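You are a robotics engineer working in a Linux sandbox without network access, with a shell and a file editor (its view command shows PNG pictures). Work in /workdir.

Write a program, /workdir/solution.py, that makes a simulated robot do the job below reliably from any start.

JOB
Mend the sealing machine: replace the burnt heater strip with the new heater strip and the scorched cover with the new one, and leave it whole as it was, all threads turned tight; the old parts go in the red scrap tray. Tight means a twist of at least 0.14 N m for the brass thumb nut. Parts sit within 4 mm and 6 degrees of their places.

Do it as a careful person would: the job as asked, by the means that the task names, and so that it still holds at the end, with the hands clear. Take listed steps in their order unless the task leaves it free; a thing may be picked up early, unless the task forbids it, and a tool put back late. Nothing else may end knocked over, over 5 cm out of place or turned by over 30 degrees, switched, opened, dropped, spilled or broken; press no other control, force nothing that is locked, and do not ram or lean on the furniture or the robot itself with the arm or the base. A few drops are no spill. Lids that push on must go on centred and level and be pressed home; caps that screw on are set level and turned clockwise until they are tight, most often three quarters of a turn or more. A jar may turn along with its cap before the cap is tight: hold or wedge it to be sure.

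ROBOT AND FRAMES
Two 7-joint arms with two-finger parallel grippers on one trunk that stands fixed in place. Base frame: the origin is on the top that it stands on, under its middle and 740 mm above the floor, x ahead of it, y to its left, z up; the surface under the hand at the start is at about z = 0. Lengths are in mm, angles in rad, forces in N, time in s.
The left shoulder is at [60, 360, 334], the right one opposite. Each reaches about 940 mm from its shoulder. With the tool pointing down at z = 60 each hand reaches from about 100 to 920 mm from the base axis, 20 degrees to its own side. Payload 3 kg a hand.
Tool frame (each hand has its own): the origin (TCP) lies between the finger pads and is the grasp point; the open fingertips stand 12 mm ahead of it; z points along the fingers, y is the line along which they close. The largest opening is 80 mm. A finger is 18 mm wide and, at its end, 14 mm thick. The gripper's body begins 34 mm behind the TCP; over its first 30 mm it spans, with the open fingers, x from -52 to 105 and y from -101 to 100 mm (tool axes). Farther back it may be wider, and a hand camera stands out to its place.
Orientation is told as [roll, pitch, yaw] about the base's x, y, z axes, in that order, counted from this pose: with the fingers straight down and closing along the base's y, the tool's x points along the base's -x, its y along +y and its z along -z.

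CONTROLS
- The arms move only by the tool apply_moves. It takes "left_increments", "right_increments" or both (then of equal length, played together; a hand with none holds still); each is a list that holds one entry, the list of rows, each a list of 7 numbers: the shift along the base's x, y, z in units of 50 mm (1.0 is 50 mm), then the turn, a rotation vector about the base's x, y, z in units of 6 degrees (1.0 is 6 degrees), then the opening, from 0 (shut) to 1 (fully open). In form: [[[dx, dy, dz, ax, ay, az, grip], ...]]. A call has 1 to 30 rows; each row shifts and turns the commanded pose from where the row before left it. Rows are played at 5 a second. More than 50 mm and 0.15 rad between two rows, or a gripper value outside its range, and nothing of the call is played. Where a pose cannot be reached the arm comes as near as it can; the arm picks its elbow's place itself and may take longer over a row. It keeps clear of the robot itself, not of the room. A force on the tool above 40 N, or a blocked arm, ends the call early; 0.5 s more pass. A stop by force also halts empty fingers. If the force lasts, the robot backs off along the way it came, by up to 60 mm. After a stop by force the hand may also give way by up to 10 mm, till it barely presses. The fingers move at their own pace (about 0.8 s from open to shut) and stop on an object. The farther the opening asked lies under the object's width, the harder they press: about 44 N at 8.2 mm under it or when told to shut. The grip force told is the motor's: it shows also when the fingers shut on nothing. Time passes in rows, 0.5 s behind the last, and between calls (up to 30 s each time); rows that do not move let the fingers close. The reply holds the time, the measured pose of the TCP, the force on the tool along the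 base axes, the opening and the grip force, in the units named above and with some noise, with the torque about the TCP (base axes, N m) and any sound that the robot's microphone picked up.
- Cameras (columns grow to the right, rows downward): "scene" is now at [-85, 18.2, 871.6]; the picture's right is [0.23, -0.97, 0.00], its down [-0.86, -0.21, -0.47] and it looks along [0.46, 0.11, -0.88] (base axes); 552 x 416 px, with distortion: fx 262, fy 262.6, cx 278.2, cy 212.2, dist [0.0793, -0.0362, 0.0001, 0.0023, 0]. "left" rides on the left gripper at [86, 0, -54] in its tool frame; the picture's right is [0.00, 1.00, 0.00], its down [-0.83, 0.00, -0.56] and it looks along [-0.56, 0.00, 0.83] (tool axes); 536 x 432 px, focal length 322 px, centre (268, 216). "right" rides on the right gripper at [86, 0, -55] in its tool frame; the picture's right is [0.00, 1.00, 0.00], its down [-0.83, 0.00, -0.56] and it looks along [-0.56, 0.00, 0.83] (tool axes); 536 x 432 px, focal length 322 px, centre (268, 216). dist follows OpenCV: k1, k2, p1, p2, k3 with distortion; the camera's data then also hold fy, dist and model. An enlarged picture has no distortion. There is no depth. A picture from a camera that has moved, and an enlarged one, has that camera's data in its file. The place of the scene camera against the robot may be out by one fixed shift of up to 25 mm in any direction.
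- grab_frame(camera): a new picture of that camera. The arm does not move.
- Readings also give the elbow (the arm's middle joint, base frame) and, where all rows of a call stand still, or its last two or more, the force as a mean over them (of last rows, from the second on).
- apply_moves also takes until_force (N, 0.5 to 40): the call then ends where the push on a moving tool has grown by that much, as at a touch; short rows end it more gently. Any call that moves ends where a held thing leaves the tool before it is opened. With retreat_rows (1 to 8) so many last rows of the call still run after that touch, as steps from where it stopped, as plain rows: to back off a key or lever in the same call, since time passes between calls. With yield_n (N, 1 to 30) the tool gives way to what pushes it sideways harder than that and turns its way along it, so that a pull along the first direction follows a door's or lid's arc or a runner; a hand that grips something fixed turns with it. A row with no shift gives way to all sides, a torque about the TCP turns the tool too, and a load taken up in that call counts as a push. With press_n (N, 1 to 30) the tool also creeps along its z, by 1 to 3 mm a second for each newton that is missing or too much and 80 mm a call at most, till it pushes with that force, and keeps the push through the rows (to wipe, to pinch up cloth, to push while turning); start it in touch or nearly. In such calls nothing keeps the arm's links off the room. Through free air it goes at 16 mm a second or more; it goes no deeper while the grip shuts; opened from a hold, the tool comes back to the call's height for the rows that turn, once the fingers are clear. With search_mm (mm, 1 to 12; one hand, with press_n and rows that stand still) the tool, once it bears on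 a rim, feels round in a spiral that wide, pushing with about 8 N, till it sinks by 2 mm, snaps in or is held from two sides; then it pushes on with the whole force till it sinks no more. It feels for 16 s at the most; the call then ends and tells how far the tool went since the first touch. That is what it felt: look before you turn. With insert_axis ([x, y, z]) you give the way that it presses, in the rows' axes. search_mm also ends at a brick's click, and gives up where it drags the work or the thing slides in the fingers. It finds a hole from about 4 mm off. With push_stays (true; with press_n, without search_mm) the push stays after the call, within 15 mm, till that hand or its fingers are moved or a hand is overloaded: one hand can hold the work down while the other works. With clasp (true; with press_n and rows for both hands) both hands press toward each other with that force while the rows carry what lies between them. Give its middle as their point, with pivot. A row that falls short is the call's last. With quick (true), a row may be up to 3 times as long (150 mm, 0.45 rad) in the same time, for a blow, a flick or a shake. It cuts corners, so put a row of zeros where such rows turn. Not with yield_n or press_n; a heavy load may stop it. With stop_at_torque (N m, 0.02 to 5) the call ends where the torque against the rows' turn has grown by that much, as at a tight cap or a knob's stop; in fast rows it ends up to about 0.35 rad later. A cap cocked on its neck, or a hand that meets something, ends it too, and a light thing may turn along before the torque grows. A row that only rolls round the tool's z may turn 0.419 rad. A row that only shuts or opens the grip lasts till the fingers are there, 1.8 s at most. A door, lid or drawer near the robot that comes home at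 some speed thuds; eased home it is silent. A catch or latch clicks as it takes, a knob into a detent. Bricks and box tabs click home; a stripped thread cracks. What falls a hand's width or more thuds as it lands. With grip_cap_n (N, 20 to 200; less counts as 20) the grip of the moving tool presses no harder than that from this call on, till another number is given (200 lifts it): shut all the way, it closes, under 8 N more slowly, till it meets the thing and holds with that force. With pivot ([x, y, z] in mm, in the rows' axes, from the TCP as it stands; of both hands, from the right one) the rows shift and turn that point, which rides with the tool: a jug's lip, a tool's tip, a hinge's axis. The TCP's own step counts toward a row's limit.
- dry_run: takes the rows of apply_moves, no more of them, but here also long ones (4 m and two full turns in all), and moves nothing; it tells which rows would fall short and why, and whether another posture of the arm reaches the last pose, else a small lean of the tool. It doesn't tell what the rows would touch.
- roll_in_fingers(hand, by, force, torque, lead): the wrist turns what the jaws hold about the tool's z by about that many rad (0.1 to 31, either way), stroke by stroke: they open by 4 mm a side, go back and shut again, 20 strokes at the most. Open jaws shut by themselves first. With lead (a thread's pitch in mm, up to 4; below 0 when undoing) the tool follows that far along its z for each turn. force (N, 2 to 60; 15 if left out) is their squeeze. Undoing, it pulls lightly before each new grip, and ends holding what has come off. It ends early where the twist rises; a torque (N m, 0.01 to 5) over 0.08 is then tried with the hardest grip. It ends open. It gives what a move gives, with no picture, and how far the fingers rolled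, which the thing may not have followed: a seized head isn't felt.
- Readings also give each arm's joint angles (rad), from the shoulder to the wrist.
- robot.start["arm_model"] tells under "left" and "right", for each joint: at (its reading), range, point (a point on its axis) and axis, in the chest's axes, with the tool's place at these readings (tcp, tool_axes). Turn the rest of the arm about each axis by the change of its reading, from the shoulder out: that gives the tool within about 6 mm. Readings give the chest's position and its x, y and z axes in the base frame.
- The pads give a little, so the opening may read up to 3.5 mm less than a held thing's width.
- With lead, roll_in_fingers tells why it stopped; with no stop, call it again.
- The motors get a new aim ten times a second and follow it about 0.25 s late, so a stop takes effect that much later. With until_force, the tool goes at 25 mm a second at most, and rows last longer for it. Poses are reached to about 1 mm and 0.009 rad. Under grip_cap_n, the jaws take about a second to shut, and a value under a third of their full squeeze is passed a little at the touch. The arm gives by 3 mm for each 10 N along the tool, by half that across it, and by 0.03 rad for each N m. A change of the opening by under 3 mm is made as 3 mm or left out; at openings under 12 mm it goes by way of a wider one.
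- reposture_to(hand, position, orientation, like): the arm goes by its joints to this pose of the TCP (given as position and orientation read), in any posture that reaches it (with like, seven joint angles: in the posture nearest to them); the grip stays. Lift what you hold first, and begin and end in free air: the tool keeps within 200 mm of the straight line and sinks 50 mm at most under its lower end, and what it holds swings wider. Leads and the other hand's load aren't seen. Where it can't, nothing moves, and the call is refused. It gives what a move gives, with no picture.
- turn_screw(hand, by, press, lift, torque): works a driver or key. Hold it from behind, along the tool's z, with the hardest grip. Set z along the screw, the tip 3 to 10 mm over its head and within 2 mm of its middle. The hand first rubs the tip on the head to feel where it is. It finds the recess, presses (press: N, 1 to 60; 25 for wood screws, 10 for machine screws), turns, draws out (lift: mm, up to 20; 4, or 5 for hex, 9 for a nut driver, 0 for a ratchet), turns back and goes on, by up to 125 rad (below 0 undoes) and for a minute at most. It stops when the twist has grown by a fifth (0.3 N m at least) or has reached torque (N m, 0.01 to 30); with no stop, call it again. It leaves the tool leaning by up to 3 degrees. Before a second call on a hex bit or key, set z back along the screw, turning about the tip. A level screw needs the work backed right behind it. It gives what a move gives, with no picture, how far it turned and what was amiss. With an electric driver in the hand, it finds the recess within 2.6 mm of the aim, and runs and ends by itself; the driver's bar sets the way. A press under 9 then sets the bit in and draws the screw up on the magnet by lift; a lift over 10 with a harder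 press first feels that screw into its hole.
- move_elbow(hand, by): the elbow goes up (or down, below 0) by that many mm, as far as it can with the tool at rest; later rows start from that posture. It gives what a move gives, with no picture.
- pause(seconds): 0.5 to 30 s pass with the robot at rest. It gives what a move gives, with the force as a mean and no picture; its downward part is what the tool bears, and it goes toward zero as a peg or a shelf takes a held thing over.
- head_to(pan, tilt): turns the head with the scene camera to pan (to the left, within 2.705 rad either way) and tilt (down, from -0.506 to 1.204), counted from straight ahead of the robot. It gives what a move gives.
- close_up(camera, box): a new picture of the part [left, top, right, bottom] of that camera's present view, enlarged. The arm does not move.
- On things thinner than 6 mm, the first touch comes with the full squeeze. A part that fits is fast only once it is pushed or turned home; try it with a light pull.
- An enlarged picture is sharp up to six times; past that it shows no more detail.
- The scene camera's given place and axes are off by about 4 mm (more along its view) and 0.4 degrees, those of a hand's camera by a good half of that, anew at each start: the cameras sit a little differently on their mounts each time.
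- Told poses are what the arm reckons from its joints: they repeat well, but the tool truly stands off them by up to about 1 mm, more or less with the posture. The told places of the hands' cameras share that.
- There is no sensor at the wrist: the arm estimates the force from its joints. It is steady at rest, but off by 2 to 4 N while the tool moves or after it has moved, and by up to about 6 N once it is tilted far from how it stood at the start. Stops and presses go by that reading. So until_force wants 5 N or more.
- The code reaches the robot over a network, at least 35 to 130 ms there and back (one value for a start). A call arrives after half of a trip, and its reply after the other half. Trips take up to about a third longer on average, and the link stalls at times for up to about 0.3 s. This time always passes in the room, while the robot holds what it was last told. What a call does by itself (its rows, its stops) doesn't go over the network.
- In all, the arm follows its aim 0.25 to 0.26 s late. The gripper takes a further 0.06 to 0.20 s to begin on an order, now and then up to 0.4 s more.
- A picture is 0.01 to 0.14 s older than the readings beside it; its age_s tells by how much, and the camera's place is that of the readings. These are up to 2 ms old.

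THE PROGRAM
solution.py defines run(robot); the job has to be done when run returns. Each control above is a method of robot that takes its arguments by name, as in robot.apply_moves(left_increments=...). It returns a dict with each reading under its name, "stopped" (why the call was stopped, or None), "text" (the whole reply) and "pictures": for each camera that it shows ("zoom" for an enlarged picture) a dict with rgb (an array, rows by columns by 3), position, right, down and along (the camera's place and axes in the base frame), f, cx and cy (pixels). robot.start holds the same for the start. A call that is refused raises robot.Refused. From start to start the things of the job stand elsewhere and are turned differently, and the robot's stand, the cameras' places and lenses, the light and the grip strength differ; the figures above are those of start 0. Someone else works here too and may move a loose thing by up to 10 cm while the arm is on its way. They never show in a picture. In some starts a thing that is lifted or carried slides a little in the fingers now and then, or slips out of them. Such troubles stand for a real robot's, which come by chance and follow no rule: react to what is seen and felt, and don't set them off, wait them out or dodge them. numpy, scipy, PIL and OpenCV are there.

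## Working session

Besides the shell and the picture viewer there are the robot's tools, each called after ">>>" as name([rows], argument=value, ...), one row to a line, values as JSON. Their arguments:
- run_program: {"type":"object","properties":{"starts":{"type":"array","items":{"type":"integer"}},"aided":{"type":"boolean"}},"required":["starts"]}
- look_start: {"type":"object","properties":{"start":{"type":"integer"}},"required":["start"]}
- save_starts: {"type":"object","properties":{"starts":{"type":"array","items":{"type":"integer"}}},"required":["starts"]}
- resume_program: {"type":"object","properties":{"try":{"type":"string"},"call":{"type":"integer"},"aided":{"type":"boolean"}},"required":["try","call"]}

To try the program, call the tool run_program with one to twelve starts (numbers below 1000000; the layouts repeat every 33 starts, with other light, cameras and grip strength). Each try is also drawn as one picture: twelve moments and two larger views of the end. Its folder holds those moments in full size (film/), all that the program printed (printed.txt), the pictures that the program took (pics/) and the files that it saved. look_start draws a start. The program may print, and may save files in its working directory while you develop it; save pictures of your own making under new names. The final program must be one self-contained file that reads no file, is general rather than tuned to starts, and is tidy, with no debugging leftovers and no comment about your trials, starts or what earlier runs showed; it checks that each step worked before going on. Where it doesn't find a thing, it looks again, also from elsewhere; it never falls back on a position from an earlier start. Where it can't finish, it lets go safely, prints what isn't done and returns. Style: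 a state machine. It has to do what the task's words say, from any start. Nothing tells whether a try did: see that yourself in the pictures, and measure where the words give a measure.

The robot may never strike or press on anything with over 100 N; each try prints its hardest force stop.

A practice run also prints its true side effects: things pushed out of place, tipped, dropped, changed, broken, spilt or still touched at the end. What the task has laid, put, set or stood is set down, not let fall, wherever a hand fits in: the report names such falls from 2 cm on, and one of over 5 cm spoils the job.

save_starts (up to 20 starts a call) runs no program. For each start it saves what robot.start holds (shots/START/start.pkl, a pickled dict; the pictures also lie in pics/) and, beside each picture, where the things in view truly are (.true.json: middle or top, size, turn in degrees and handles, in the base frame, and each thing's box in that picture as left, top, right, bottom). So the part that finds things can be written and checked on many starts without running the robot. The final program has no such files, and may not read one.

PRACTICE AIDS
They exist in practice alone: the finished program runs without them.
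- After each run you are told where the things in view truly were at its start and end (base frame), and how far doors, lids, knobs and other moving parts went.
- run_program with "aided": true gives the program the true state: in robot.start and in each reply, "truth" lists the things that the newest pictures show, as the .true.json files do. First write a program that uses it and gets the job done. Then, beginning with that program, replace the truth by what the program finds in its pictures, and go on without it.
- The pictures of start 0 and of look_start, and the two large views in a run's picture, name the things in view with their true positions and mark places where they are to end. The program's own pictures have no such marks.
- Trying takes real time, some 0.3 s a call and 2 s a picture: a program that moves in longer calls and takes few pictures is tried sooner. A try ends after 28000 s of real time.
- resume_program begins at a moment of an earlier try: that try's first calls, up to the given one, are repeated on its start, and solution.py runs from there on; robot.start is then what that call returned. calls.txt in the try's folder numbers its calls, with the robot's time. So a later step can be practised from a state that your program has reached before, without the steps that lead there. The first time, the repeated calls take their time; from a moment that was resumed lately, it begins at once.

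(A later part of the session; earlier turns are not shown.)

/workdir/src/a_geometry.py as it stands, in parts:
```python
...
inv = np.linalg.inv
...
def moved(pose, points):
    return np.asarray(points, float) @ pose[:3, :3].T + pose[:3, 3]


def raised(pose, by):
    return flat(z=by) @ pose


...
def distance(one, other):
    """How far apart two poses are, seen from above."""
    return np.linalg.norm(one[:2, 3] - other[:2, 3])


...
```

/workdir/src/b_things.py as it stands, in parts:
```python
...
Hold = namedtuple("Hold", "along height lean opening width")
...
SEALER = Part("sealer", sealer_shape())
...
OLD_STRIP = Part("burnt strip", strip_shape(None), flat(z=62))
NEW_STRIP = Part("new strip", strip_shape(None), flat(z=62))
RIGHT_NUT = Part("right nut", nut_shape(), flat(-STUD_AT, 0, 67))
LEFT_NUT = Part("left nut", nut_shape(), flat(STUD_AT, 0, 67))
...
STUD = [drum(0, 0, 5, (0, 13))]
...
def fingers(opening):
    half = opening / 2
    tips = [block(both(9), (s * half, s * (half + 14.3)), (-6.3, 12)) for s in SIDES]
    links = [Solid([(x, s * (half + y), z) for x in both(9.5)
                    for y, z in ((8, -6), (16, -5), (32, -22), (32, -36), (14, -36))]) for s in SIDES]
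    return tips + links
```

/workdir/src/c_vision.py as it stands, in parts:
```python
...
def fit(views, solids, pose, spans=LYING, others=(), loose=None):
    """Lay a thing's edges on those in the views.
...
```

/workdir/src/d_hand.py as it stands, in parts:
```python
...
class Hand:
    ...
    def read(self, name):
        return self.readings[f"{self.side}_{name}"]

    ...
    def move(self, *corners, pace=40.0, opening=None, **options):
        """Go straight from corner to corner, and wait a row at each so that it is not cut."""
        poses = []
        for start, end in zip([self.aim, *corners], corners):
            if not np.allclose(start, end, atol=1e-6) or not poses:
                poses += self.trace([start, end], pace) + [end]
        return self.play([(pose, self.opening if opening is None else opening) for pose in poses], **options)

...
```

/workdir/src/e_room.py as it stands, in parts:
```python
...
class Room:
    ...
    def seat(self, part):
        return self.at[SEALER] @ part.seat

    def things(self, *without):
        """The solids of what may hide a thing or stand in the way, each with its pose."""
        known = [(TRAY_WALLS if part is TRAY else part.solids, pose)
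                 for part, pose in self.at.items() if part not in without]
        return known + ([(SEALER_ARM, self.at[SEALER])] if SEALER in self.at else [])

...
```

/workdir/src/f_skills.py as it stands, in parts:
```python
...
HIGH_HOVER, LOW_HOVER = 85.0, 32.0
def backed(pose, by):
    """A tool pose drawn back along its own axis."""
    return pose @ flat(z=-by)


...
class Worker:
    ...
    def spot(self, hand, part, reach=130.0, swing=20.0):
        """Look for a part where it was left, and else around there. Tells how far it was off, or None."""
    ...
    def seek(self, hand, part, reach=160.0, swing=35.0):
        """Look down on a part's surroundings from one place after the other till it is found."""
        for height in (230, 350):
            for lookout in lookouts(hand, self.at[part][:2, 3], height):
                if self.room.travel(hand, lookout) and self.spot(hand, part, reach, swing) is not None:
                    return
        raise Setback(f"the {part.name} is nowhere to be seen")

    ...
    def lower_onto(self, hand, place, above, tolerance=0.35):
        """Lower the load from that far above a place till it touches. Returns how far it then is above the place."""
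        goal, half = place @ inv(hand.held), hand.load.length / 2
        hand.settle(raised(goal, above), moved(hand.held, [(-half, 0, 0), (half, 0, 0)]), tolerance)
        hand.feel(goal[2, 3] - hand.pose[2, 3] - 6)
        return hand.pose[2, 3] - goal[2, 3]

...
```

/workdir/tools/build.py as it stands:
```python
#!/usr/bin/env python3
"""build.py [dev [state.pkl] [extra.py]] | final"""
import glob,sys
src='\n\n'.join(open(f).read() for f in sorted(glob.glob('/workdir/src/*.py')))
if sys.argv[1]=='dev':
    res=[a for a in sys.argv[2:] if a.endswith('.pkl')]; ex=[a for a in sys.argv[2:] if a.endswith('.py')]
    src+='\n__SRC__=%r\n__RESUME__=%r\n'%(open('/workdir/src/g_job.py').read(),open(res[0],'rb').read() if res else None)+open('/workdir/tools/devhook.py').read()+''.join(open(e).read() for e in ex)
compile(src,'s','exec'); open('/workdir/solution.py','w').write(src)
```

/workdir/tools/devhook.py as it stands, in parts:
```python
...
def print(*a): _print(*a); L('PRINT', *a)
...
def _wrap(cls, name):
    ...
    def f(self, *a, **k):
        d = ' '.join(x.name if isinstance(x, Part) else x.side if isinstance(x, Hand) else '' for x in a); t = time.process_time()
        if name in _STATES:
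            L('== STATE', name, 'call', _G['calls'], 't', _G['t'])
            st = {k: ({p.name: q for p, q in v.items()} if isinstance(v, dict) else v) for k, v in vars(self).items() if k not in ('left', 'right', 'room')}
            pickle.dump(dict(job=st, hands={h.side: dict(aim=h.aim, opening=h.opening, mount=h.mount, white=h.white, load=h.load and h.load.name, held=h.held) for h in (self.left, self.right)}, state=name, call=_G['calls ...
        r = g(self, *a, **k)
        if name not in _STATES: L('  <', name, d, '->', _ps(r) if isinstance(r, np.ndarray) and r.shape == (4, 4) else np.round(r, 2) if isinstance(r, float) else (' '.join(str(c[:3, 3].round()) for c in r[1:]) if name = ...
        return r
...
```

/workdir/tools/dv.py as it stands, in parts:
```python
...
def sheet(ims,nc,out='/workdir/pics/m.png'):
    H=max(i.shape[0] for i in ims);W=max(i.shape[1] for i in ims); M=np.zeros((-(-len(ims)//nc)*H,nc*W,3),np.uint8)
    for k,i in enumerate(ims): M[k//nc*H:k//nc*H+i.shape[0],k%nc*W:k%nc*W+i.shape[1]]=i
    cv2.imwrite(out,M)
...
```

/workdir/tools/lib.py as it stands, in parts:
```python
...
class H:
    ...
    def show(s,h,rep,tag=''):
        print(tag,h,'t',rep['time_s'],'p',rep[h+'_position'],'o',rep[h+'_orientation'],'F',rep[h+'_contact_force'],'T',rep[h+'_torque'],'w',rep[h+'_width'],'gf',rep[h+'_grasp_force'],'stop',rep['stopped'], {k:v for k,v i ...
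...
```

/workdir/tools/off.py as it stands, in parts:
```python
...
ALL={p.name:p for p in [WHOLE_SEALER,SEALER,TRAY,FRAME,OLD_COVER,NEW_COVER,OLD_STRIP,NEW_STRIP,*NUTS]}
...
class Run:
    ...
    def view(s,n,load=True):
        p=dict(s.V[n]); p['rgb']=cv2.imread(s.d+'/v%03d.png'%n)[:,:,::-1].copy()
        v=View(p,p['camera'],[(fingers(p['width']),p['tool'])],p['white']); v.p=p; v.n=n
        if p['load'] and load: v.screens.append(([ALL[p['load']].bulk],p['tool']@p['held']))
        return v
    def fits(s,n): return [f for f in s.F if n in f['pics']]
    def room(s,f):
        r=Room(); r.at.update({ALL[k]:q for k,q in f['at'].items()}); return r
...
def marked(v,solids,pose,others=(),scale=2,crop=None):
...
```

```bash
cd /workdir; sed -n '/STATE frame_off/,$p' runs/022_start0/log.txt | head -22 | cut -c1-200
```

```text
== STATE frame_off call 10 t 12.9
  < route right   -> [230.  40. 355.] [246.  84. 254.] [261. 127. 152.] [261. 127. 152.] [0.0s]
  #12 17.3 R apply n18 [260.6, 127.1, 152.2] [93.5  0.3  0. ] F [-1.9, -1.2, -0.4] Tz 0.26 w 64.1 q [ 0.8  0.3 -0.4]   
    fit clip frame pic [3] d (-0.8 0.0 0.5 | 0.0 0.0 0.17) s0.94 n330 sp [0.13 0.05 0.21] truth err [-0.6 -0.4  0.5] 0.65 tilt 0
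  < spot right clip frame -> 1.07 [0.1s]
  #14 18.6 R apply n3 [260.7, 126.1, 99.0] [93.4  0.3  0. ] F [-2.8, 1.0, 0.0] Tz 0.11 w 64.1 q [ 0.9  0.3 -0.3]   
    fit clip frame pic [4] d (0.1 -0.1 0.3 | 0.0 -0.0 -0.06) s0.72 n416 sp [0.04 0.03 0.13] truth err [-0.5 -0.3  0.3] 0.59 tilt 0
    fit clip frame pic [4] d (0.1 -0.1 0.3 | 0.0 -0.0 -0.06) s0.72 n416 sp [0.04 0.03 0.13] truth err [-0.5 -0.3  0.3] 0.59 tilt 0
    fit clip frame pic [4] d (0.9 0.5 0.5 | 0.0 -0.0 -0.08) s0.20 n402 sp [0.08 0.03 0.16] truth err [-1.2 11.   0.5] 0.57 tilt 0
    fit clip frame pic [4] d (-2.3 0.5 0.4 | 0.0 -0.0 -0.05) s0.73 n394 sp [0.57 0.03 0.15] truth err [  0.5 -16.3   0.4] 0.60 tilt 0
    fit clip frame pic [4] d (-0.7 0.1 0.4 | 0.0 -0.0 -0.05) s0.48 n402 sp [0.58 0.03 0.15] truth err [  0.9 -22.1   0.4] 0.60 tilt 0
    fit clip frame pic [4] d (-2.3 -0.2 0.6 | 0.0 -0.0 -0.03) s0.11 n327 sp [0.29 0.05 0.21] truth err [-3.3 43.8  0.6] 0.63 tilt 0
    fit clip frame pic [4] d (1.1 1.2 0.3 | 0.0 -0.0 -0.10) s0.52 n314 sp [0.04 0.04 0.19] truth err [-10.9  -0.9   0.3] 0.55 tilt 0
  < spot right clip frame -> 0.28 [0.4s]
  #16 20.4 R apply n4 [260.7, 126.1, 99.5] [93.4  0.3  0. ] F [-2.7, 1.0, 0.6] Tz 0.24 w 64.1 q [ 0.9  0.3 -0.3]   
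  #17 21.8 R apply n4 [261.4, 126.5, 98.9] [93.9 -0.2  0.1] F [-2.8, 0.0, -1.0] Tz 0.01 w 64.1 q [ 0.9  0.3 -0.3]   
  #18 25.1 R apply n14 [261.2, 126.9, 66.7] [93.9 -0.2  0.1] F [-1.3, 1.8, -1.6] Tz 0.08 w 64.1 q [ 0.9  0.2 -0.3] {'until_force': 8}  
    fit clip frame pic [5] d (0.0 0.1 0.3 | 0.0 -0.0 0.01) s0.61 n351 sp [0.02 0.03 0.06] truth err [-0.6 -0.3  0.3] 0.61 tilt 0
    fit clip frame pic [5] d (0.0 0.1 0.3 | 0.0 -0.0 0.01) s0.61 n351 sp [0.02 0.03 0.06] truth err [-0.6 -0.3  0.3] 0.61 tilt 0
    fit clip frame pic [5] d (0.9 -0.6 0.3 | -0.0 -0.0 -0.01) s0.85 n298 sp [0.02 0.03 0.07] truth err [  0.1 -11.3   0.3] 0.59 tilt 0
    fit clip frame pic [5] d (-0.4 -0.6 0.4 | 0.0 -0.0 -0.02) s0.39 n312 sp [0.04 0.04 0.09] truth err [-1.3 11.4  0.4] 0.58 tilt 0
    fit clip frame pic [5] d (0.0 0.0 0.3 | -0.0 -0.0 -0.00) s0.84 n258 sp [4.   0.02 0.07] truth err [  1.  -25.8   0.3] 0.59 tilt 0
```

```bash
cd /workdir/tools; cat > show.py <<'E'
from off import *
# show.py run scale pic[:fitindex] ...
r=Run(sys.argv[1]); sc=float(sys.argv[2]); ims=[]
for a in sys.argv[3:]:
    n,k=(list(map(int,a.split(':')))+[0])[:2]; F=r.fits(n); v=r.view(n)
    if not F or k<0: ims.append(cv2.resize(v.rgb[:,:,::-1].astype(np.uint8),None,fx=sc,fy=sc)); continue
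    f=F[k]; part=ALL.get(f['part']); inhand=part is not None and part.name==v.p['load']; v=r.view(n,not inhand)
    so=part.solids if part else STUD
    ims.append(marked(v,so,f['pose'],[] if inhand or not part else r.room(f).things(part,ALL.get(v.p['load'])),scale=sc))
sheet(ims,min(len(ims),3 if sc<=1 else 2))
E
python3 show.py '022*' 1.5 4 5
```

```text
(no output)
```

View /workdir/pics/m.png

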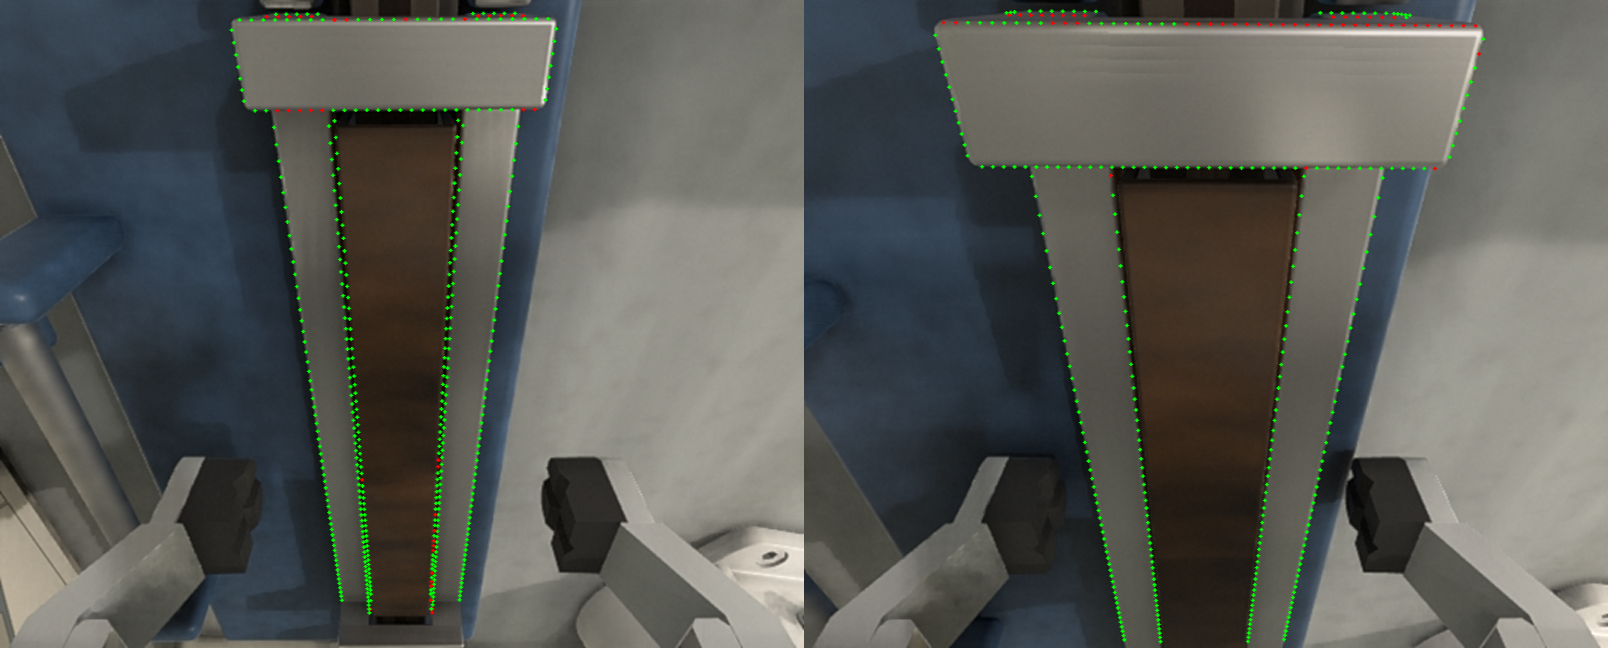

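```bash
cd /workdir; cat > tools/sub.py <<'E'
def sub(f,a,b,n=1):
    import glob
    p=glob.glob('/workdir/src/'+f+'*.py')[0]; s=open(p).read(); assert s.count(a)>=1,(f,a); assert n==0 or s.count(a)==n,(s.count(a),a); open(p,'w').write(s.replace(a,b))
E
cd tools; python3 - <<'E'
from sub import sub
sub('c',"""            step = np.zeros(6)
            for scale in (1.2, 0.8, 0.6):
                weight = peak ** 2 / (peak ** 2 + 0.04 ** 2) / (1 + ((offset - shifts @ step) / scale) ** 2) ** 2
""","""            step, leeway = np.zeros(6), np.maximum(1.2, 0.35 * np.linalg.norm(shifts[:, :3], axis=1))
            for scale in np.outer((1.0, 0.7, 0.5), leeway):
                weight = peak ** 2 / (peak ** 2 + 0.04 ** 2) / (1 + ((offset - shifts @ step) / scale) ** 2) ** 2
""")
sub('c',"(np.abs(offset - shifts @ step) < 1.2)","(np.abs(offset - shifts @ step) < leeway)")
sub('f',"best.support < enough + 0.2 or","best.support < enough + 0.1 or")
sub('f',"0.07 * (seen is best)","0.15 * (seen is best and reach <= 130)")
E
cat > refit.py <<'E'
from off import *
r=Run(sys.argv[1])
for n in map(int,sys.argv[2:]):
  for f in r.fits(n):
    part=ALL.get(f['part']); V=[r.view(k) for k in f['pics']]; inhand=part is not None and part.name==V[0].p['load']; V=[r.view(k,not inhand) for k in f['pics']]
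    g=fit(V,part.solids if part else STUD,f['prior'],f['spans'],[] if inhand or not part else r.room(f).things(part,ALL.get(V[0].p['load'])),f['loose'])
    print(n,f['part'],(inv(f['prior'])@g.pose)[:3,3],'%.2f -> %.2f'%(f['support'],g.support),g.seen)
E
python3 refit.py '022*' 4 5 | head -12; ./build.py dev
```

```text
4 clip frame [ 0.08 -0.15  0.34] 0.72 -> 0.81 416
4 clip frame [ 0.08 -0.15  0.34] 0.72 -> 0.81 416
4 clip frame [1.   0.55 0.51] 0.20 -> 0.25 402
4 clip frame [-2.33  0.54  0.38] 0.73 -> 0.73 394
4 clip frame [-0.72  0.07  0.36] 0.48 -> 0.43 402
4 clip frame [-2.31 -0.16  0.59] 0.11 -> 0.10 327
4 clip frame [1.08 1.24 0.25] 0.52 -> 0.52 314
5 clip frame [0.07 0.1  0.15] 0.61 -> 0.89 351
5 clip frame [0.07 0.1  0.15] 0.61 -> 0.89 351
5 clip frame [ 0.92 -0.63  0.3 ] 0.85 -> 0.85 298
5 clip frame [-0.38 -0.63  0.35] 0.39 -> 0.41 312
5 clip frame [0.   0.02 0.3 ] 0.84 -> 0.85 258
```

>>> run_program(starts=[0], aided=true)

```text
start 0: the program ran to its end; ended at 423 s after 234 calls; force stops 0; side effects: old heater is still touched; picture: runs/023_start0/film.png
truly, at the start (base frame, mm): bar sealer middle [286.0, 144.0, 44.0], turned -87.0 degrees; new heater strip middle [255.0, 448.0, 21.0], turned -3.0 degrees; new cover middle [258.0, 510.0, 15.0], turned -3.0 degrees; clip frame middle [261.0, 142.0, 66.0], turned -87.0 degrees; brass thumb nut middle [253.0, 270.0, 74.0], turned -87.0 degrees; brass thumb nut middle [268.0, 14.0, 74.0], turned -87.0 degrees; burnt heater strip middle [261.0, 142.0, 65.0], turned -87.0 degrees; scorched cover middle [261.0, 142.0, 61.0], turned -87.0 degrees; red scrap tray top [281.0, -158.0, 6.0], turned -92.0 degrees; sealer leaflet middle [543.0, 155.0, 133.0], turned -87.0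 degrees; bar sealer arm middle [382.0, 149.0, 122.0], turned to 135.0 degrees (shut 0.0, open 135.0); spares tray middle [256.0, 484.0, 9.0], turned -93.0 degrees
truly, at the end (base frame, mm): bar sealer middle [285.0, 143.0, 44.0], turned -87.0 degrees; new heater strip middle [255.0, 448.0, 21.0], turned -3.0 degrees; new cover middle [258.0, 510.0, 15.0], turned -3.0 degrees; brass thumb nut middle [306.0, 60.0, 59.0], turned 116.0 degrees; brass thumb nut middle [326.0, 16.0, 59.0], turned -153.0 degrees; burnt heater strip middle [283.0, -132.0, 50.0], turned 178.0 degrees; scorched cover middle [309.0, -192.0, 15.0], turned 177.0 degrees; red scrap tray middle [281.0, -158.0, 12.0], turned -92.0 degrees; bar sealer arm middle [382.0, 149.0, 122.0], turned to 135.0 degrees (shut 0.0, open 135.0); sealer leaflet middle [543.0, 155.0, 133.0], turned -87.0 degrees
truly, parts that move: bar sealer arm turns from 0 (shut) to 135 (open) degrees: 135 at the start, 135 to 135 on the way, 135 at the end
old_strip_out: the burnt strip does not come to lie
old_strip_out: the burnt strip does not come to lie
t 422.6
```

```bash
cd /workdir; cat > tools/lg.sh <<'E'
#!/bin/bash
# lg.sh run from to  : compact log (no plain moves)
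f=$(ls -d /workdir/runs/$1)/log.txt
sed -n "/${2:-STATE survey}/,/${3:-END t}/p" $f | grep -v "^  #" | sed 's/truth err/TE/; s/ \[[0-9.]*s\]//; s/ sp \[[^]]*\]//; s/  */ /g; s/-0\.0 /0 /g; s/ 0\.0 / 0 /g' | cut -c1-150
E
chmod +x tools/lg.sh; tools/lg.sh '023*' 'STATE frame_off' | head -130
```

```text
== STATE frame_off call 10 t 13.0
 < route right -> [230. 40. 355.] [246. 84. 254.] [261. 127. 152.] [261. 127. 152.]
 fit clip frame pic [3] d (-1.0 -0.1 0.4 | 0 0.0 0.17) s0.94 n330 TE [-0.5 -0.6 0.4] 0.65 tilt 0
 < spot right clip frame -> 1.28
 fit clip frame pic [4] d (0.7 0 0.1 | 0 0 -0.02) s0.77 n420 TE [-0.5 0.1 0.1] 0.63 tilt 0
 < spot right clip frame -> 0.69
 fit clip frame pic [5] d (-0.4 0.1 -0.1 | 0 0 -0.01) s0.89 n350 TE [-0.6 -0.3 -0.1] 0.61 tilt 0
 < spot right clip frame -> 0.41
 < close_in right clip frame -> True
 < close_on right clip frame -> True
 < route right -> [262. 128. 252.] [ 313. -153. 252.] [ 570. -275. 252.] [ 570. -275. 52.]
 fit clip frame pic [6] d (0.1 -0.1 -0.2 | 0 -0.4 -0.09) s0.82 n433 TE [-0.6 0.1 -0.5] 0.21 tilt 0
 < lower_onto right -> -0.21
 fit clip frame pic [7] d (-0.2 0.3 -0.3 | 0 0 -0.26) s0.68 n332 TE [-0.3 -0.2 -0.3] -0.26 tilt 0
 fit clip frame pic [7] d (-0.2 0.3 -0.3 | 0 0 -0.26) s0.68 n332 TE [-0.3 -0.2 -0.3] -0.26 tilt 0
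 fit clip frame pic [7] d (-1.5 0.3 -0.2 | 0 0 -0.26) s0.50 n320 TE [ -0.3 -12. -0.2] -0.26 tilt 0
 fit clip frame pic [7] d (1.1 0.2 -0.2 | 0 0.0 -0.26) s0.39 n349 TE [-0.2 11.6 -0.2] -0.26 tilt 0
 fit clip frame pic [7] d (0.0 0.4 -0.2 | 0 0 -0.26) s0.62 n312 TE [ -0.4 -21. -0.2] -0.26 tilt 0
 fit clip frame pic [7] d (-2.7 -2.2 0.6 | 0 0 -0.22) s0.35 n321 TE [ 11.2 -13.2 0.6] -0.22 tilt 0
 fit clip frame pic [7] d (1.2 -1.8 -0.3 | 0 0 -0.68) s0.34 n332 TE [10.8 -0.3 -0.3] -0.68 tilt 0
 < spot right clip frame -> 0.79
== STATE old_cover_out call 32 t 50.6
 < route right -> [ 569. -274. 158.] [ 307. -125. 158.] [258. 173. 158.] [258. 173. 144.]
 fit scorched cover pic [8] d (-0.5 0 -0.4 | 0 0 0.09) s1.00 n194 TE [-0.6 -0.1 -0.4] 0.56 tilt 0
 < spot right scorched cover -> 0.6
 fit scorched cover pic [9] d (0 0 -0.3 | 0 0 -0.05) s1.00 n201 TE [-0.6 -0.1 -0.3] 0.52 tilt 0
 < spot right scorched cover -> 0.13
 fit scorched cover pic [10] d (0.1 0.1 -0.3 | 0 0 0.03) s0.94 n157 TE [-0.7 -0. -0.3] 0.55 tilt 0
 < spot right scorched cover -> 0.19
 < close_in right scorched cover -> True
 < close_on right scorched cover -> True
 < route right -> [261. 130. 104.] [233. -27. 147.] [ 322. -159. 190.] [ 322. -159. 190.]
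 fit scorched cover pic [11] d (0.1 0.1 -0.6 | 0 0.4 0.04) s1.00 n131 TE [-0. -0.5 0.2] -0.53 tilt 1
 fit scrap tray pic [11] d (-1.4 1.1 -0.5 | 0 0 -0.12) s0.99 n93 TE [-0.2 1.4 -0.5] -0.36 tilt None
 < spot right scrap tray -> 2.06
 < route right -> [ 322. -159. 190.] [ 310. -176. 128.] [ 297. -192. 65.] [ 297. -192. 65.]
 fit scorched cover pic [12] d (0.1 0 0.4 | 0 -0.2 -0.01) s1.00 n132 TE [0.2 0. 0.2] 0.11 tilt 0
 < lower_onto right -> 0.16
 fit scorched cover pic [13] d (-0.4 1.1 -0.6 | 0 0.0 -0.33) s0.99 n194 TE [-0. 0.4 -0.6] 0.30 tilt 0
 < spot right scorched cover -> 1.68
== STATE right_nut_off call 57 t 89.1
 < route right -> [ 339. -193. 98.] [303. -89. 106.] [268. 15. 113.] [268. 15. 113.]
 < over_stud right nut -> [np.float64(-16.527153147866443), np.float64(163.47284685213356)]
 fit sealer pic [14, 16] d (-0.4 0.1 -0.4 | 0 0 0.15) s0.78 n392 TE [-0.8 -0.7 -0.4] 0.63 tilt 0
 fit right nut pic [15, 17] d (-0.2 0.3 -0.1 | 0 0 0.00) s0.78 n334 TE [ 0.1 0. -0.1] 0.63 tilt 0
 < locate_stud right nut -> (268.1 14.0 67.0 | 0 0.0 93.63)
 < close_on right right nut -> True
 < route right -> [267. 15. 115.] [296. 15. 111.] [324. 16. 107.] [324. 16. 107.]
 fit right nut pic [18] d (-0.4 0 0.0 | 0 0 -0.00) s0.75 n46 TE [-0.7 0.2 0.4] -21.87 tilt 0
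 < lower_onto right -> 0.13
 fit right nut pic [19] d (1.7 -0.3 0.1 | 0 0 -0.00) s0.79 n48 TE [ 0.1 -0.4 0.1] -23.37 tilt 0
 < spot right right nut -> 1.69
== STATE left_nut_off call 104 t 201.9
 < route right -> [327. 16. 153.] [289. 143. 153.] [252. 270. 153.] [252. 270. 113.]
 < over_stud left nut -> [np.float64(64.82927076162338), np.float64(244.82927076162338)]
 fit sealer pic [20, 22] d (-0.7 0.2 -0.6 | 0 0 -0.26) s0.86 n390 TE [ 0.1 -0.4 -0.6] 0.37 tilt 0
 fit left nut pic [21, 23] d (0.3 0 -0.2 | 0 0.0 0.00) s0.81 n334 TE [-0.4 0.3 -0.2] 0.37 tilt 0
 < locate_stud left nut -> (252.6 269.3 67.0 | 0 0.0 93.37)
 < close_on right left nut -> True
 < route right -> [253. 271. 147.] [279. 165. 147.] [305. 60. 147.] [305. 60. 107.]
 fit left nut pic [24] d (0.5 0 0 | 0 0.0 0.00) s0.75 n46 TE [-0.1 -0.1 0.4] 68.10 tilt 0
 < lower_onto right -> 0.19
 fit left nut pic [25] d (0.4 0 0.1 | 0 0 -0.00) s0.75 n48 TE [-0.6 -0.2 0.1] 67.37 tilt 0
 < spot right left nut -> 0.41
== STATE old_strip_out call 150 t 319.7
 < route right -> [305. 60. 164.] [282. 105. 164.] [260. 151. 164.] [260. 151. 144.]
 fit burnt strip pic [26] d (-0.8 0.1 0.2 | 0 0.0 0.10) s0.99 n247 TE [ 0.1 -1.6 0.2] 0.47 tilt 0
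 < spot right burnt strip -> 1.08
 fit burnt strip pic [27] d (-0.4 -0.2 0 | 0 0.0 0.03) s0.33 n215 TE [ 0.3 -2. -0. ] 0.50 tilt 0
 fit burnt strip pic [27] d (0.0 0 0.0 | 0 0.0 0.03) s0.97 n205 TE [ 1.5 -21.2 0. ] 0.50 tilt 0
 fit burnt strip pic [27] d (0.0 0 0 | 0 0.0 0.03) s0.97 n207 TE [ 4.3 -67.4 -0. ] 0.50 tilt 0
 fit burnt strip pic [27] d (0.0 0 0 | 0 0.0 0.03) s0.99 n205 TE [ 3. -45. 0.] 0.50 tilt 0
 fit burnt strip pic [27] d (0.0 -0.1 0 | 0 0.0 0.03) s0.98 n207 TE [ 5.8 -91.2 -0. ] 0.50 tilt 0
 fit burnt strip pic [27] d (0 0 -0.3 | 0 0.0 0.03) s0.77 n207 TE [ 9.9 -82.8 -0.3] 0.50 tilt 0
 fit burnt strip pic [27] d (0 0.1 -0.2 | 0 0.0 0.03) s0.75 n207 TE [ 7. -36.6 -0.2] 0.50 tilt 0
 < spot right burnt strip -> None
 < route right -> [260. 150. 184.] [272. 145. 207.] [285. 140. 230.] [285. 140. 230.]
 fit burnt strip pic [28] d (-0.1 0.1 0.4 | 0 0 0.06) s0.79 n260 TE [ 0. -1.7 0.4] 0.53 tilt 0
 fit burnt strip pic [28] d (-0.1 0.1 0.4 | 0 0 0.06) s0.79 n260 TE [ 0. -1.7 0.4] 0.53 tilt 0
 fit burnt strip pic [28] d (0.2 -0.5 0 | 0 0 0.05) s0.43 n260 TE [4.8 1.5 0. ] 0.52 tilt 0
 fit burnt strip pic [28] d (-2.1 0 0 | 0 0 0.05) s0.41 n266 TE [ 5.8 -14.9 -0. ] 0.52 tilt 0
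 fit burnt strip pic [28] d (2.4 -0.5 0 | 0 0 0.08) s0.64 n267 TE [-1. 14.8 0. ] 0.55 tilt 0
 fit burnt strip pic [28] d (3.7 -4.2 0.2 | 0 0 0.07) s0.73 n256 TE [-0.1 1. 0.2] 0.54 tilt 0
 fit burnt strip pic [28] d (-1.1 -0.2 -0.2 | 0 0 0.06) s0.45 n269 TE [-5.2 8.5 -0.2] 0.53 tilt 0
 < spot right burnt strip -> 0.26
 < seek right burnt strip -> None
 < close_in right burnt strip -> False
 < route right -> [285. 140. 230.] [272. 145. 207.] [259. 150. 184.] [259. 150. 144.]
 fit burnt strip pic [29] d (-0.2 -0.1 0.2 | 0 0.0 0.02) s0.99 n247 TE [ 0.2 -1.9 0.2] 0.55 tilt 0
 < spot right burnt strip -> 0.26
 fit burnt strip pic [30] d (-0.3 -0.2 0.1 | 0 0.0 0.00) s0.67 n216 TE [ 0.4 -2.1 0.1] 0.55 tilt 0
 fit burnt strip pic [30] d (0.0 0 0.1 | 0 0.0 0.00) s0.97 n205 TE [ 1.6 -21.5 0.1] 0.55 tilt 0
 fit burnt strip pic [30] d (0.0 -0.1 0.1 | 0 0.0 0.00) s0.97 n207 TE [ 4.4 -67.7 0.1] 0.55 tilt 0
 fit burnt strip pic [30] d (0.0 -0.1 0.1 | 0 0.0 0.00) s0.98 n207 TE [ 5.8 -90.1 0.1] 0.55 tilt 0
 fit burnt strip pic [30] d (0.0 -0.1 0.1 | 0 0.0 0.00) s0.98 n205 TE [ 3. -45.2 0.1] 0.55 tilt 0
 fit burnt strip pic [30] d (-0.5 0 -0.2 | 0 0.0 0.03) s0.80 n207 TE [ 5.7 -14.9 -0.2] 0.58 tilt 0
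 fit burnt strip pic [30] d (0 0 -0.2 | 0 0.0 0.04) s0.80 n205 TE [ 8.5 -59.3 -0.2] 0.58 tilt 0
 < spot right burnt strip -> 0.35
 fit burnt strip pic [31] d (-0.1 0.2 0.2 | 0 0.0 0.02) s0.50 n167 TE [ 0.2 -2.3 0.2] 0.56 tilt 0
 fit burnt strip pic [31] d (0 0.1 0.2 | 0 0.0 0.02) s0.97 n159 TE [ 1.7 -27.3 0.2] 0.57 tilt 0
 fit burnt strip pic [31] d (0 0.1 0.2 | 0 0.0 0.02) s0.98 n161 TE [ 4.5 -72.1 0.2] 0.56 tilt 0
 fit burnt strip pic [31] d (0.0 0 0.2 | 0 0.0 0.02) s0.97 n160 TE [ 6. -95.9 0.2] 0.57 tilt 0
 fit burnt strip pic [31] d (0.0 0 0.2 | 0 0.0 0.01) s0.94 n161 TE [ 7.4 -118.3 0.2] 0.56 tilt 0
 fit burnt strip pic [31] d (0 0.1 0.2 | 0 0.0 0.02) s0.96 n160 TE [ 3.1 -49.7 0.2] 0.57 tilt 0
 fit burnt strip pic [31] d (0 0.1 -0.1 | 0 0.0 0.06) s0.54 n161 TE [ 10. -87.5 -0.1] 0.61 tilt 0
 < spot right burnt strip -> None
 < close_in right burnt strip -> False
 < route right -> [261. 133. 156.] [260. 141. 156.] [260. 149. 156.] [260. 149. 144.]
 fit burnt strip pic [32] d (0.1 0.3 0.2 | 0 0.0 -0.00) s0.99 n245 TE [ 0.1 -2. 0.2] 0.54 tilt 0
 < spot right burnt strip -> 0.29
 fit burnt strip pic [33] d (-0.1 -0.3 0.1 | 0 0.0 -0.00) s0.75 n212 TE [ 0.4 -2.2 0.1] 0.54 tilt 0
 < spot right burnt strip -> 0.33
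 fit burnt strip pic [34] d (-0.1 0.2 -0.3 | 0 0 -0.00) s0.50 n166 TE [ 0.2 -2.3 -0.3] 0.53 tilt 0
 fit burnt strip pic [34] d (0.0 0 -0.3 | 0 0 -0.00) s0.94 n161 TE [ 1.8 -27.4 -0.3] 0.53 tilt 0
 fit burnt strip pic [34] d (0 0 -0.3 | 0 0.0 0.00) s0.94 n159 TE [ 7.4 -118.4 -0.3] 0.54 tilt 0
 fit burnt strip pic [34] d (0 0 -0.3 | 0 0.0 -0.00) s0.96 n161 TE [ 4.6 -73.6 -0.3] 0.54 tilt 0
 fit burnt strip pic [34] d (0 0 -0.3 | 0 0.0 -0.01) s0.96 n159 TE [ 6. -96. -0.3] 0.53 tilt 0
 fit burnt strip pic [34] d (0 0.1 -0.3 | 0 0.0 -0.00) s0.96 n160 TE [ 3.2 -49.8 -0.3] 0.54 tilt 0
 fit burnt strip pic [34] d (1.6 -0.2 -0.3 | 0 0 -0.00) s0.96 n163 TE [ 0.5 -7.5 -0.3] 0.54 tilt 0
 < spot right burnt strip -> 5.37
 < close_in right burnt strip -> False
 < route right -> [259. 132. 155.] [260. 138. 155.] [260. 144. 155.] [260. 144. 144.]
 fit burnt strip pic [35] d (0.8 0 0.2 | 0 0 -0.01) s0.98 n244 TE [ 0.5 -6.7 0.2] 0.53 tilt 0
 < spot right burnt strip -> 0.86
 fit burnt strip pic [36] d (0 -0.1 0.1 | 0 0.0 0.01) s0.97 n209 TE [ 0.6 -6.7 0.1] 0.54 tilt 0
 < spot right burnt strip -> 0.09
 fit burnt strip pic [37] d (0.2 -0.1 0 | 0 0.0 0.01) s0.94 n162 TE [ 0.7 -6.5 0. ] 0.55 tilt 0
 < spot right burnt strip -> 0.24
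 < close_in right burnt strip -> True
 < close_on right burnt strip -> True
```

```bash
cd /workdir; tools/lg.sh '023*' 'close_on right burnt' | head -24; sed -n '/close_on right burnt/,$p' runs/023_start0/log.txt | grep "^  #" | head -12 | cut -c1-150; cd tools; python3 show.py '023*' 1 26 27 31 38 39 40
```

```text
 < close_on right burnt strip -> True
 < route right -> [261. 102. 104.] [164. -57. 147.] [ 321. -158. 190.] [ 321. -158. 190.]
 fit burnt strip pic [38] d (0.9 -0.2 -0.5 | 0 0.2 -0.21) s0.50 n160 TE [-5.4 0.5 0.5] -0.27 tilt 0
 fit scrap tray pic [38] d (-0.5 0.1 -0.6 | 0 0 0.14) s0.98 n104 TE [-0.7 1.5 -0.6] -0.22 tilt None
 < spot right scrap tray -> 0.92
 < route right -> [ 321. -158. 190.] [ 285. -144. 123.] [ 249. -130. 55.] [ 249. -130. 55.]
 fit burnt strip pic [39] d (1.8 -0.2 -1.1 | 0 0.5 -0.21) s0.75 n160 TE [-4.9 -0.4 -1.2] -0.16 tilt 0
 < lower_onto right -> 5.17
 < route right -> [ 249. -130. 55.] [ 248. -130. 56.] [ 247. -130. 56.] [ 247. -130. 56.]
 fit burnt strip pic [40] d (4.1 0 -0.3 | 0 0 -0.03) s0.97 n158 TE [-0.9 0.1 -1.1] -0.30 tilt 1
 < lower_onto right -> 4.68
 < route right -> [ 247. -130. 56.] [ 245. -130. 56.] [ 243. -130. 56.] [ 243. -130. 56.]
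 fit burnt strip pic [41] d (0.0 0 -0.1 | 0 0.1 -0.00) s0.97 n156 TE [-0.7 -0.1 -0.8] -0.31 tilt 1
 < lower_onto right -> 4.66
PRINT old_strip_out: the burnt strip does not come to lie
== STATE old_strip_out call 213 t 401.0
 < route right -> [ 243. -130. 56.] [ 282. -144. 123.] [ 320. -158. 190.] [ 320. -158. 190.]
 fit burnt strip pic [42] d (0.2 0 0.4 | 0 0 0.00) s0.98 n156 TE [-0.4 -0.3 0.4] -0.30 tilt 1
 fit scrap tray pic [42] d (0.6 -0.3 -0.7 | 0 0 0.08) s0.98 n109 TE [-0.2 1.2 -0.7] -0.14 tilt None
 < spot right scrap tray -> 0.87
 < route right -> [ 320. -158. 190.] [ 282. -144. 123.] [ 243. -130. 56.] [ 243. -130. 56.]
 fit burnt strip pic [43] d (-0.2 0 -0.2 | 0 -0.1 -0.01) s0.97 n154 TE [-0.6 -0.1 -0.9] -0.22 tilt 1
 < lower_onto right -> 5.01
 < route right -> [ 243. -130. 56.] [ 243. -130. 56.] [ 243. -130. 56.] [ 243. -130. 56.]
  #189 373.1 R apply n17 [263.2, 102.9, 95.1] [93.9 30.1  0.1] F [-0.2, 0.0, -1.1] Tz 0.15 w 13.0 q [ 1.1  0.1 -0.2] {'until_force': 12.0}  
  #190 374.1 R apply n2 [263.0, 102.4, 105.0] [93.9 30.1  0.1] F [-0.9, 1.2, -0.8] Tz 0.14 w 13.0 q [ 1.1  0.1 -0.2]   
  #192 378.9 R apply n18 [322.4, -157.1, 192.4] [-2.1 30.3 -0.1] F [1.2, 1.3, -1.3] Tz 0.21 w 13.0 q [ 0.7 -0.2  0.4]   
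  #195 381.3 R apply n8 [250.0, -129.0, 57.2] [-2.  30.1 -0.1] F [0.4, -1.1, -0.9] Tz 0.14 w 13.0 q [ 0.9 -0.2  0.2]   
  #197 382.8 R apply n4 [247.8, -128.9, 25.8] [-1.4 29.6 -0. ] F [1.0, -1.0, -1.5] Tz 0.2 w 13.0 q [ 0.9 -0.1  0.2]   
  #198 384.1 R apply n4 [247.8, -129.1, 24.7] [-1.9 29.7 -0. ] F [2.0, 0.6, -1.6] Tz 0.35 w 13.0 q [ 0.9 -0.1  0.1]   
  #199 385.5 R apply n4 [246.6, -130.4, 24.3] [-1.8 29.2  0.2] F [0.1, -1.4, -1.2] Tz 0.2 w 13.0 q [ 0.9 -0.1  0.1]   
  #200 387.6 R apply n22 [247.1, -130.2, 21.2] [-1.8 29.2  0.2] F [0.8, -1.1, -0.1] Tz 0.22 w 13.0 q [ 0.9 -0.1  0.1] {'until_force': 6.0} stopped in 
  #201 388.5 R apply n2 [248.3, -130.9, 54.7] [-2.6 30.1  0. ] F [1.7, -2.0, -1.6] Tz -0.07 w 13.0 q [ 0.9 -0.1  0.2]   
  #203 390.4 R apply n6 [246.7, -130.3, 55.3] [-2.  29.6  0.1] F [2.2, -1.2, -1.2] Tz 0.03 w 13.0 q [ 0.9 -0.1  0.2]   
  #205 391.9 R apply n4 [242.6, -130.0, 23.8] [-2.  29.6  0.1] F [1.6, -1.3, -0.7] Tz 0.14 w 13.0 q [ 0.9 -0.1  0.1]   
  #206 393.8 R apply n21 [242.7, -129.9, 21.0] [-2.  29.6  0.1] F [0.4, -1.1, 0.8] Tz 0.06 w 13.0 q [ 0.9 -0.1  0.1] {'until_force': 6.0} stopped in r
```

View /workdir/pics/m.png

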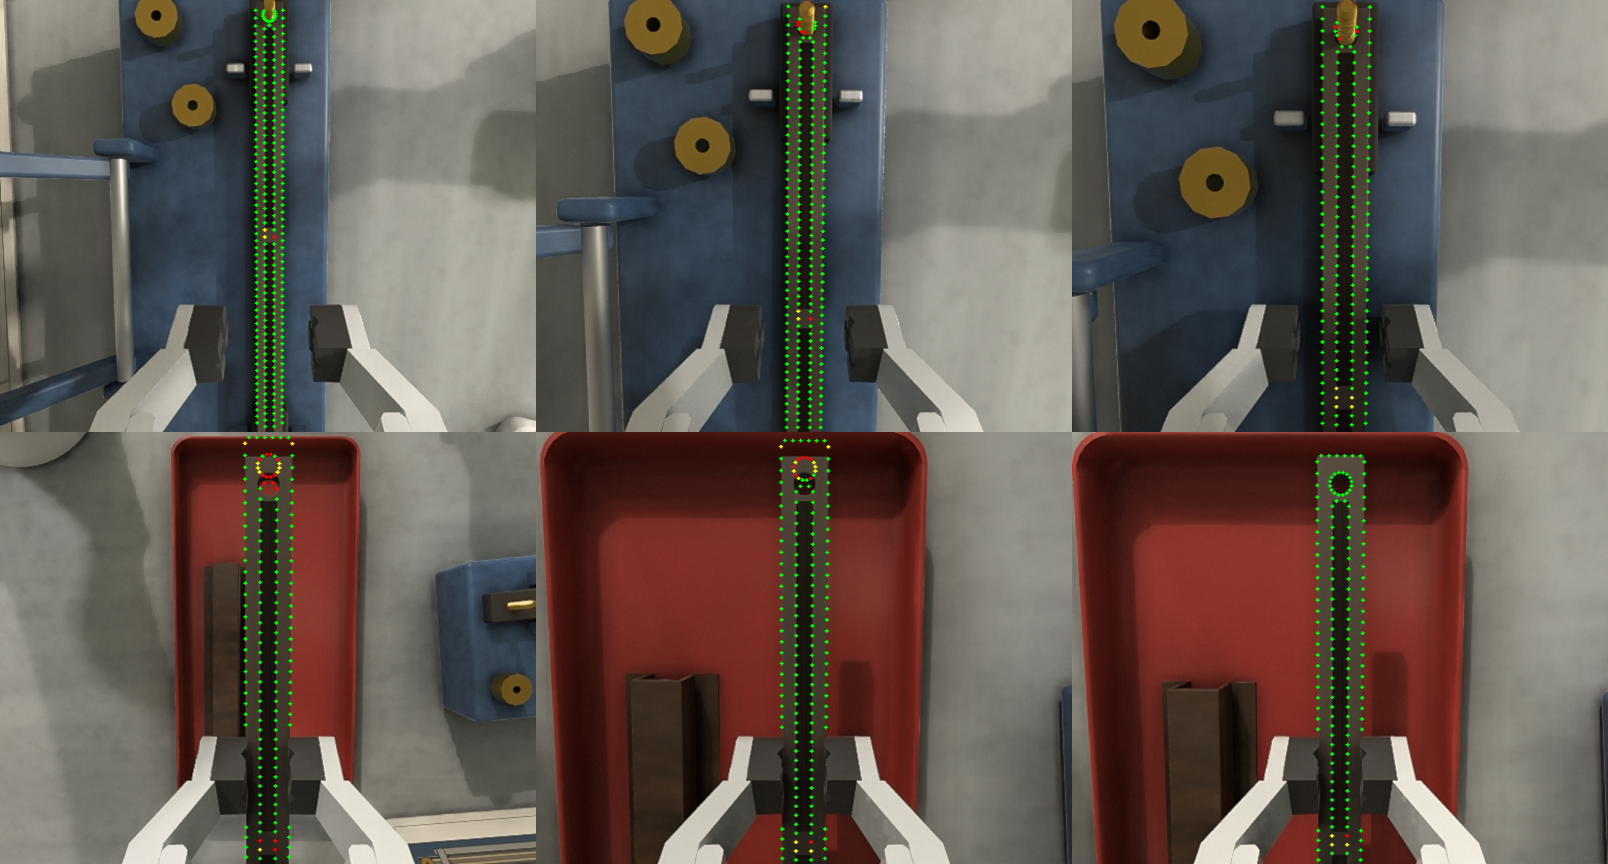

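```bash
cd /workdir/tools; python3 - <<'E'
from sub import sub
sub('b',"Hold(33, 8.5","Hold(35, 8.5")
sub('f',"else (5, 0, 2, 0, 2, 0)","else (7, 0, 2, 0, 2, 0)")
sub('f','''        for back in (LOW_HOVER, 0):
            off = self.spot(hand, part)
            if off is None:
                hand.move(backed(hand.aim, HIGH_HOVER - LOW_HOVER))
                self.seek(hand, part)
''','''        on_studs = part in STRIPS and distance(self.at[part], self.room.seat(part)) < 2
        watched = SEALER if on_studs else part
        for back in (LOW_HOVER, 0):
            off = self.spot(hand, watched)
            if off is None:
                hand.move(backed(hand.aim, HIGH_HOVER - LOW_HOVER))
                self.seek(hand, watched)
''')
sub('f',"""            off = self.spot(hand, part)
            if off is not None and off < 3""","""            off = self.spot(hand, watched)
            if off is not None and off < 3""")
sub('b',"NUTS = (RIGHT_NUT, LEFT_NUT)","NUTS, STRIPS = (RIGHT_NUT, LEFT_NUT), (OLD_STRIP, NEW_STRIP)")
sub('f',"""            if abs(self.lower_onto(hand, place, 8, 1.5)) < 3.5:""","""            tips = moved(inv(hand.held), fingers(0)[0].corners)[:, 2].min()
            if abs(self.lower_onto(hand, raised(place, max(-tips, 0)), 8, 1.5)) < 3.5:""")
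sub('e',"(0, -60, 60, -130, 130)","(0, -60, 60, -130, 130, -200, 200)")
sub('e',"""                heapq.heappush(queue, (length + 10 * abs(turned - 0.5), len(queue), False, corners))""","""                fall = 3 * via[2, 3] if hand.load else 0
                heapq.heappush(queue, (length + fall + 10 * abs(turned - 0.5), len(queue), False, corners))""")
sub('g',"""        score = np.minimum(np.minimum(room, edge + 20), 60) - [distance(place, self.at[SEALER]) / 25 for place in places]
""","""        far = np.array([distance(place, self.at[SEALER]) for place in places])
        score = np.minimum(np.minimum(room, edge), 40) - far / 15
""")
E
cat > short.py <<'E'
E
sed -i "s/np.round(r, 2) if isinstance(r, float) else/np.round(r, 2) if isinstance(r, float) or name == 'over_stud' else/" devhook.py
ls ../runs/023_start0/*.pkl; ./build.py dev ../runs/023_start0/state_old_strip_out_150.pkl; sed -n 148,152p ../runs/023_start0/calls.txt; grep -c . ../runs/023_start0/calls.txt; grep "^  #1[45]" ../runs/023_start0/log.txt | tail -8 | cut -c1-60
```

```text
../runs/023_start0/fits.pkl
../runs/023_start0/state_frame_off_10.pkl
../runs/023_start0/state_left_nut_off_104.pkl
../runs/023_start0/state_old_cover_out_32.pkl
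../runs/023_start0/state_old_strip_out_150.pkl
../runs/023_start0/state_old_strip_out_213.pkl
../runs/023_start0/state_right_nut_off_57.pkl
../runs/023_start0/state_survey_0.pkl
../runs/023_start0/views.pkl
148 318.6 s apply_moves
149 319.7 s apply_moves
150 319.8 s grab_frame
151 320.0 s dry_run
152 324.6 s apply_moves
234
  #146 316.2 R apply n22 [304.8, 59.5, 67.6] [3.1 0.2 0. ] F
  #147 317.4 R apply n2 [304.8, 59.5, 67.5] [3.1 0.2 0. ] F 
  #148 318.6 R apply n3 [304.8, 59.2, 87.1] [3.1 0.2 0. ] F 
  #149 319.7 R apply n3 [305.0, 58.9, 152.5] [3.1 0.2 0. ] F
  #152 324.6 R apply n20 [260.6, 150.6, 143.9] [93.5 30.   0
  #154 325.9 R apply n3 [261.7, 123.1, 98.1] [94.  30.1  0.1
  #156 327.6 R apply n3 [259.7, 149.8, 144.1] [94.  30.1  0.
  #158 331.9 R apply n18 [285.4, 139.9, 230.4] [ 0.2 30.1 -0
```

>>> resume_program(try="023_start0", call=150, aided=true)

```text
start 0: the program ran to its end; ended at 877 s after 376 calls; force stops 0; side effects: none; picture: runs/024_start0/film.png
truly, at the start (base frame, mm): bar sealer middle [286.0, 144.0, 44.0], turned -87.0 degrees; new heater strip middle [255.0, 448.0, 21.0], turned -3.0 degrees; new cover middle [258.0, 510.0, 15.0], turned -3.0 degrees; clip frame middle [261.0, 142.0, 66.0], turned -87.0 degrees; brass thumb nut middle [253.0, 270.0, 74.0], turned -87.0 degrees; brass thumb nut middle [268.0, 14.0, 74.0], turned -87.0 degrees; burnt heater strip middle [261.0, 142.0, 65.0], turned -87.0 degrees; scorched cover middle [261.0, 142.0, 61.0], turned -87.0 degrees; red scrap tray top [281.0, -158.0, 6.0], turned -92.0 degrees; sealer leaflet middle [543.0, 155.0, 133.0], turned -87.0 degrees; bar sealer arm middle [382.0, 149.0, 122.0], turned to 135.0 degrees (shut 0.0, open 135.0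); spares tray middle [256.0, 484.0, 9.0], turned -93.0 degrees
truly, at the end (base frame, mm): bar sealer middle [285.0, 143.0, 44.0], turned -87.0 degrees; new heater strip middle [261.0, 142.0, 65.0], turned -87.0 degrees; new cover middle [258.0, 510.0, 15.0], turned -3.0 degrees; clip frame middle [570.0, -260.0, 12.0], turned -90.0 degrees; brass thumb nut middle [253.0, 269.0, 74.0], turned -141.0 degrees; brass thumb nut middle [268.0, 14.0, 74.0], turned -42.0 degrees; burnt heater strip middle [282.0, -131.0, 9.0], turned 178.0 degrees; scorched cover middle [309.0, -192.0, 15.0], turned 177.0 degrees; bar sealer arm middle [382.0, 148.0, 122.0], turned to 135.0 degrees (shut 0.0, open 135.0); red scrap tray middle [281.0, -158.0, 12.0], turned -92.0 degrees; sealer leaflet middle [543.0, 155.0, 133.0], turned -87.0 degrees
truly, parts that move: bar sealer arm turns from 0 (shut) to 135 (open) degrees: 135 at the start, 135 to 135 on the way, 135 at the end
right_nut_on: the right nut does not get tight
right_nut_on: the fingers do not get hold of the right nut
t 876.8
```

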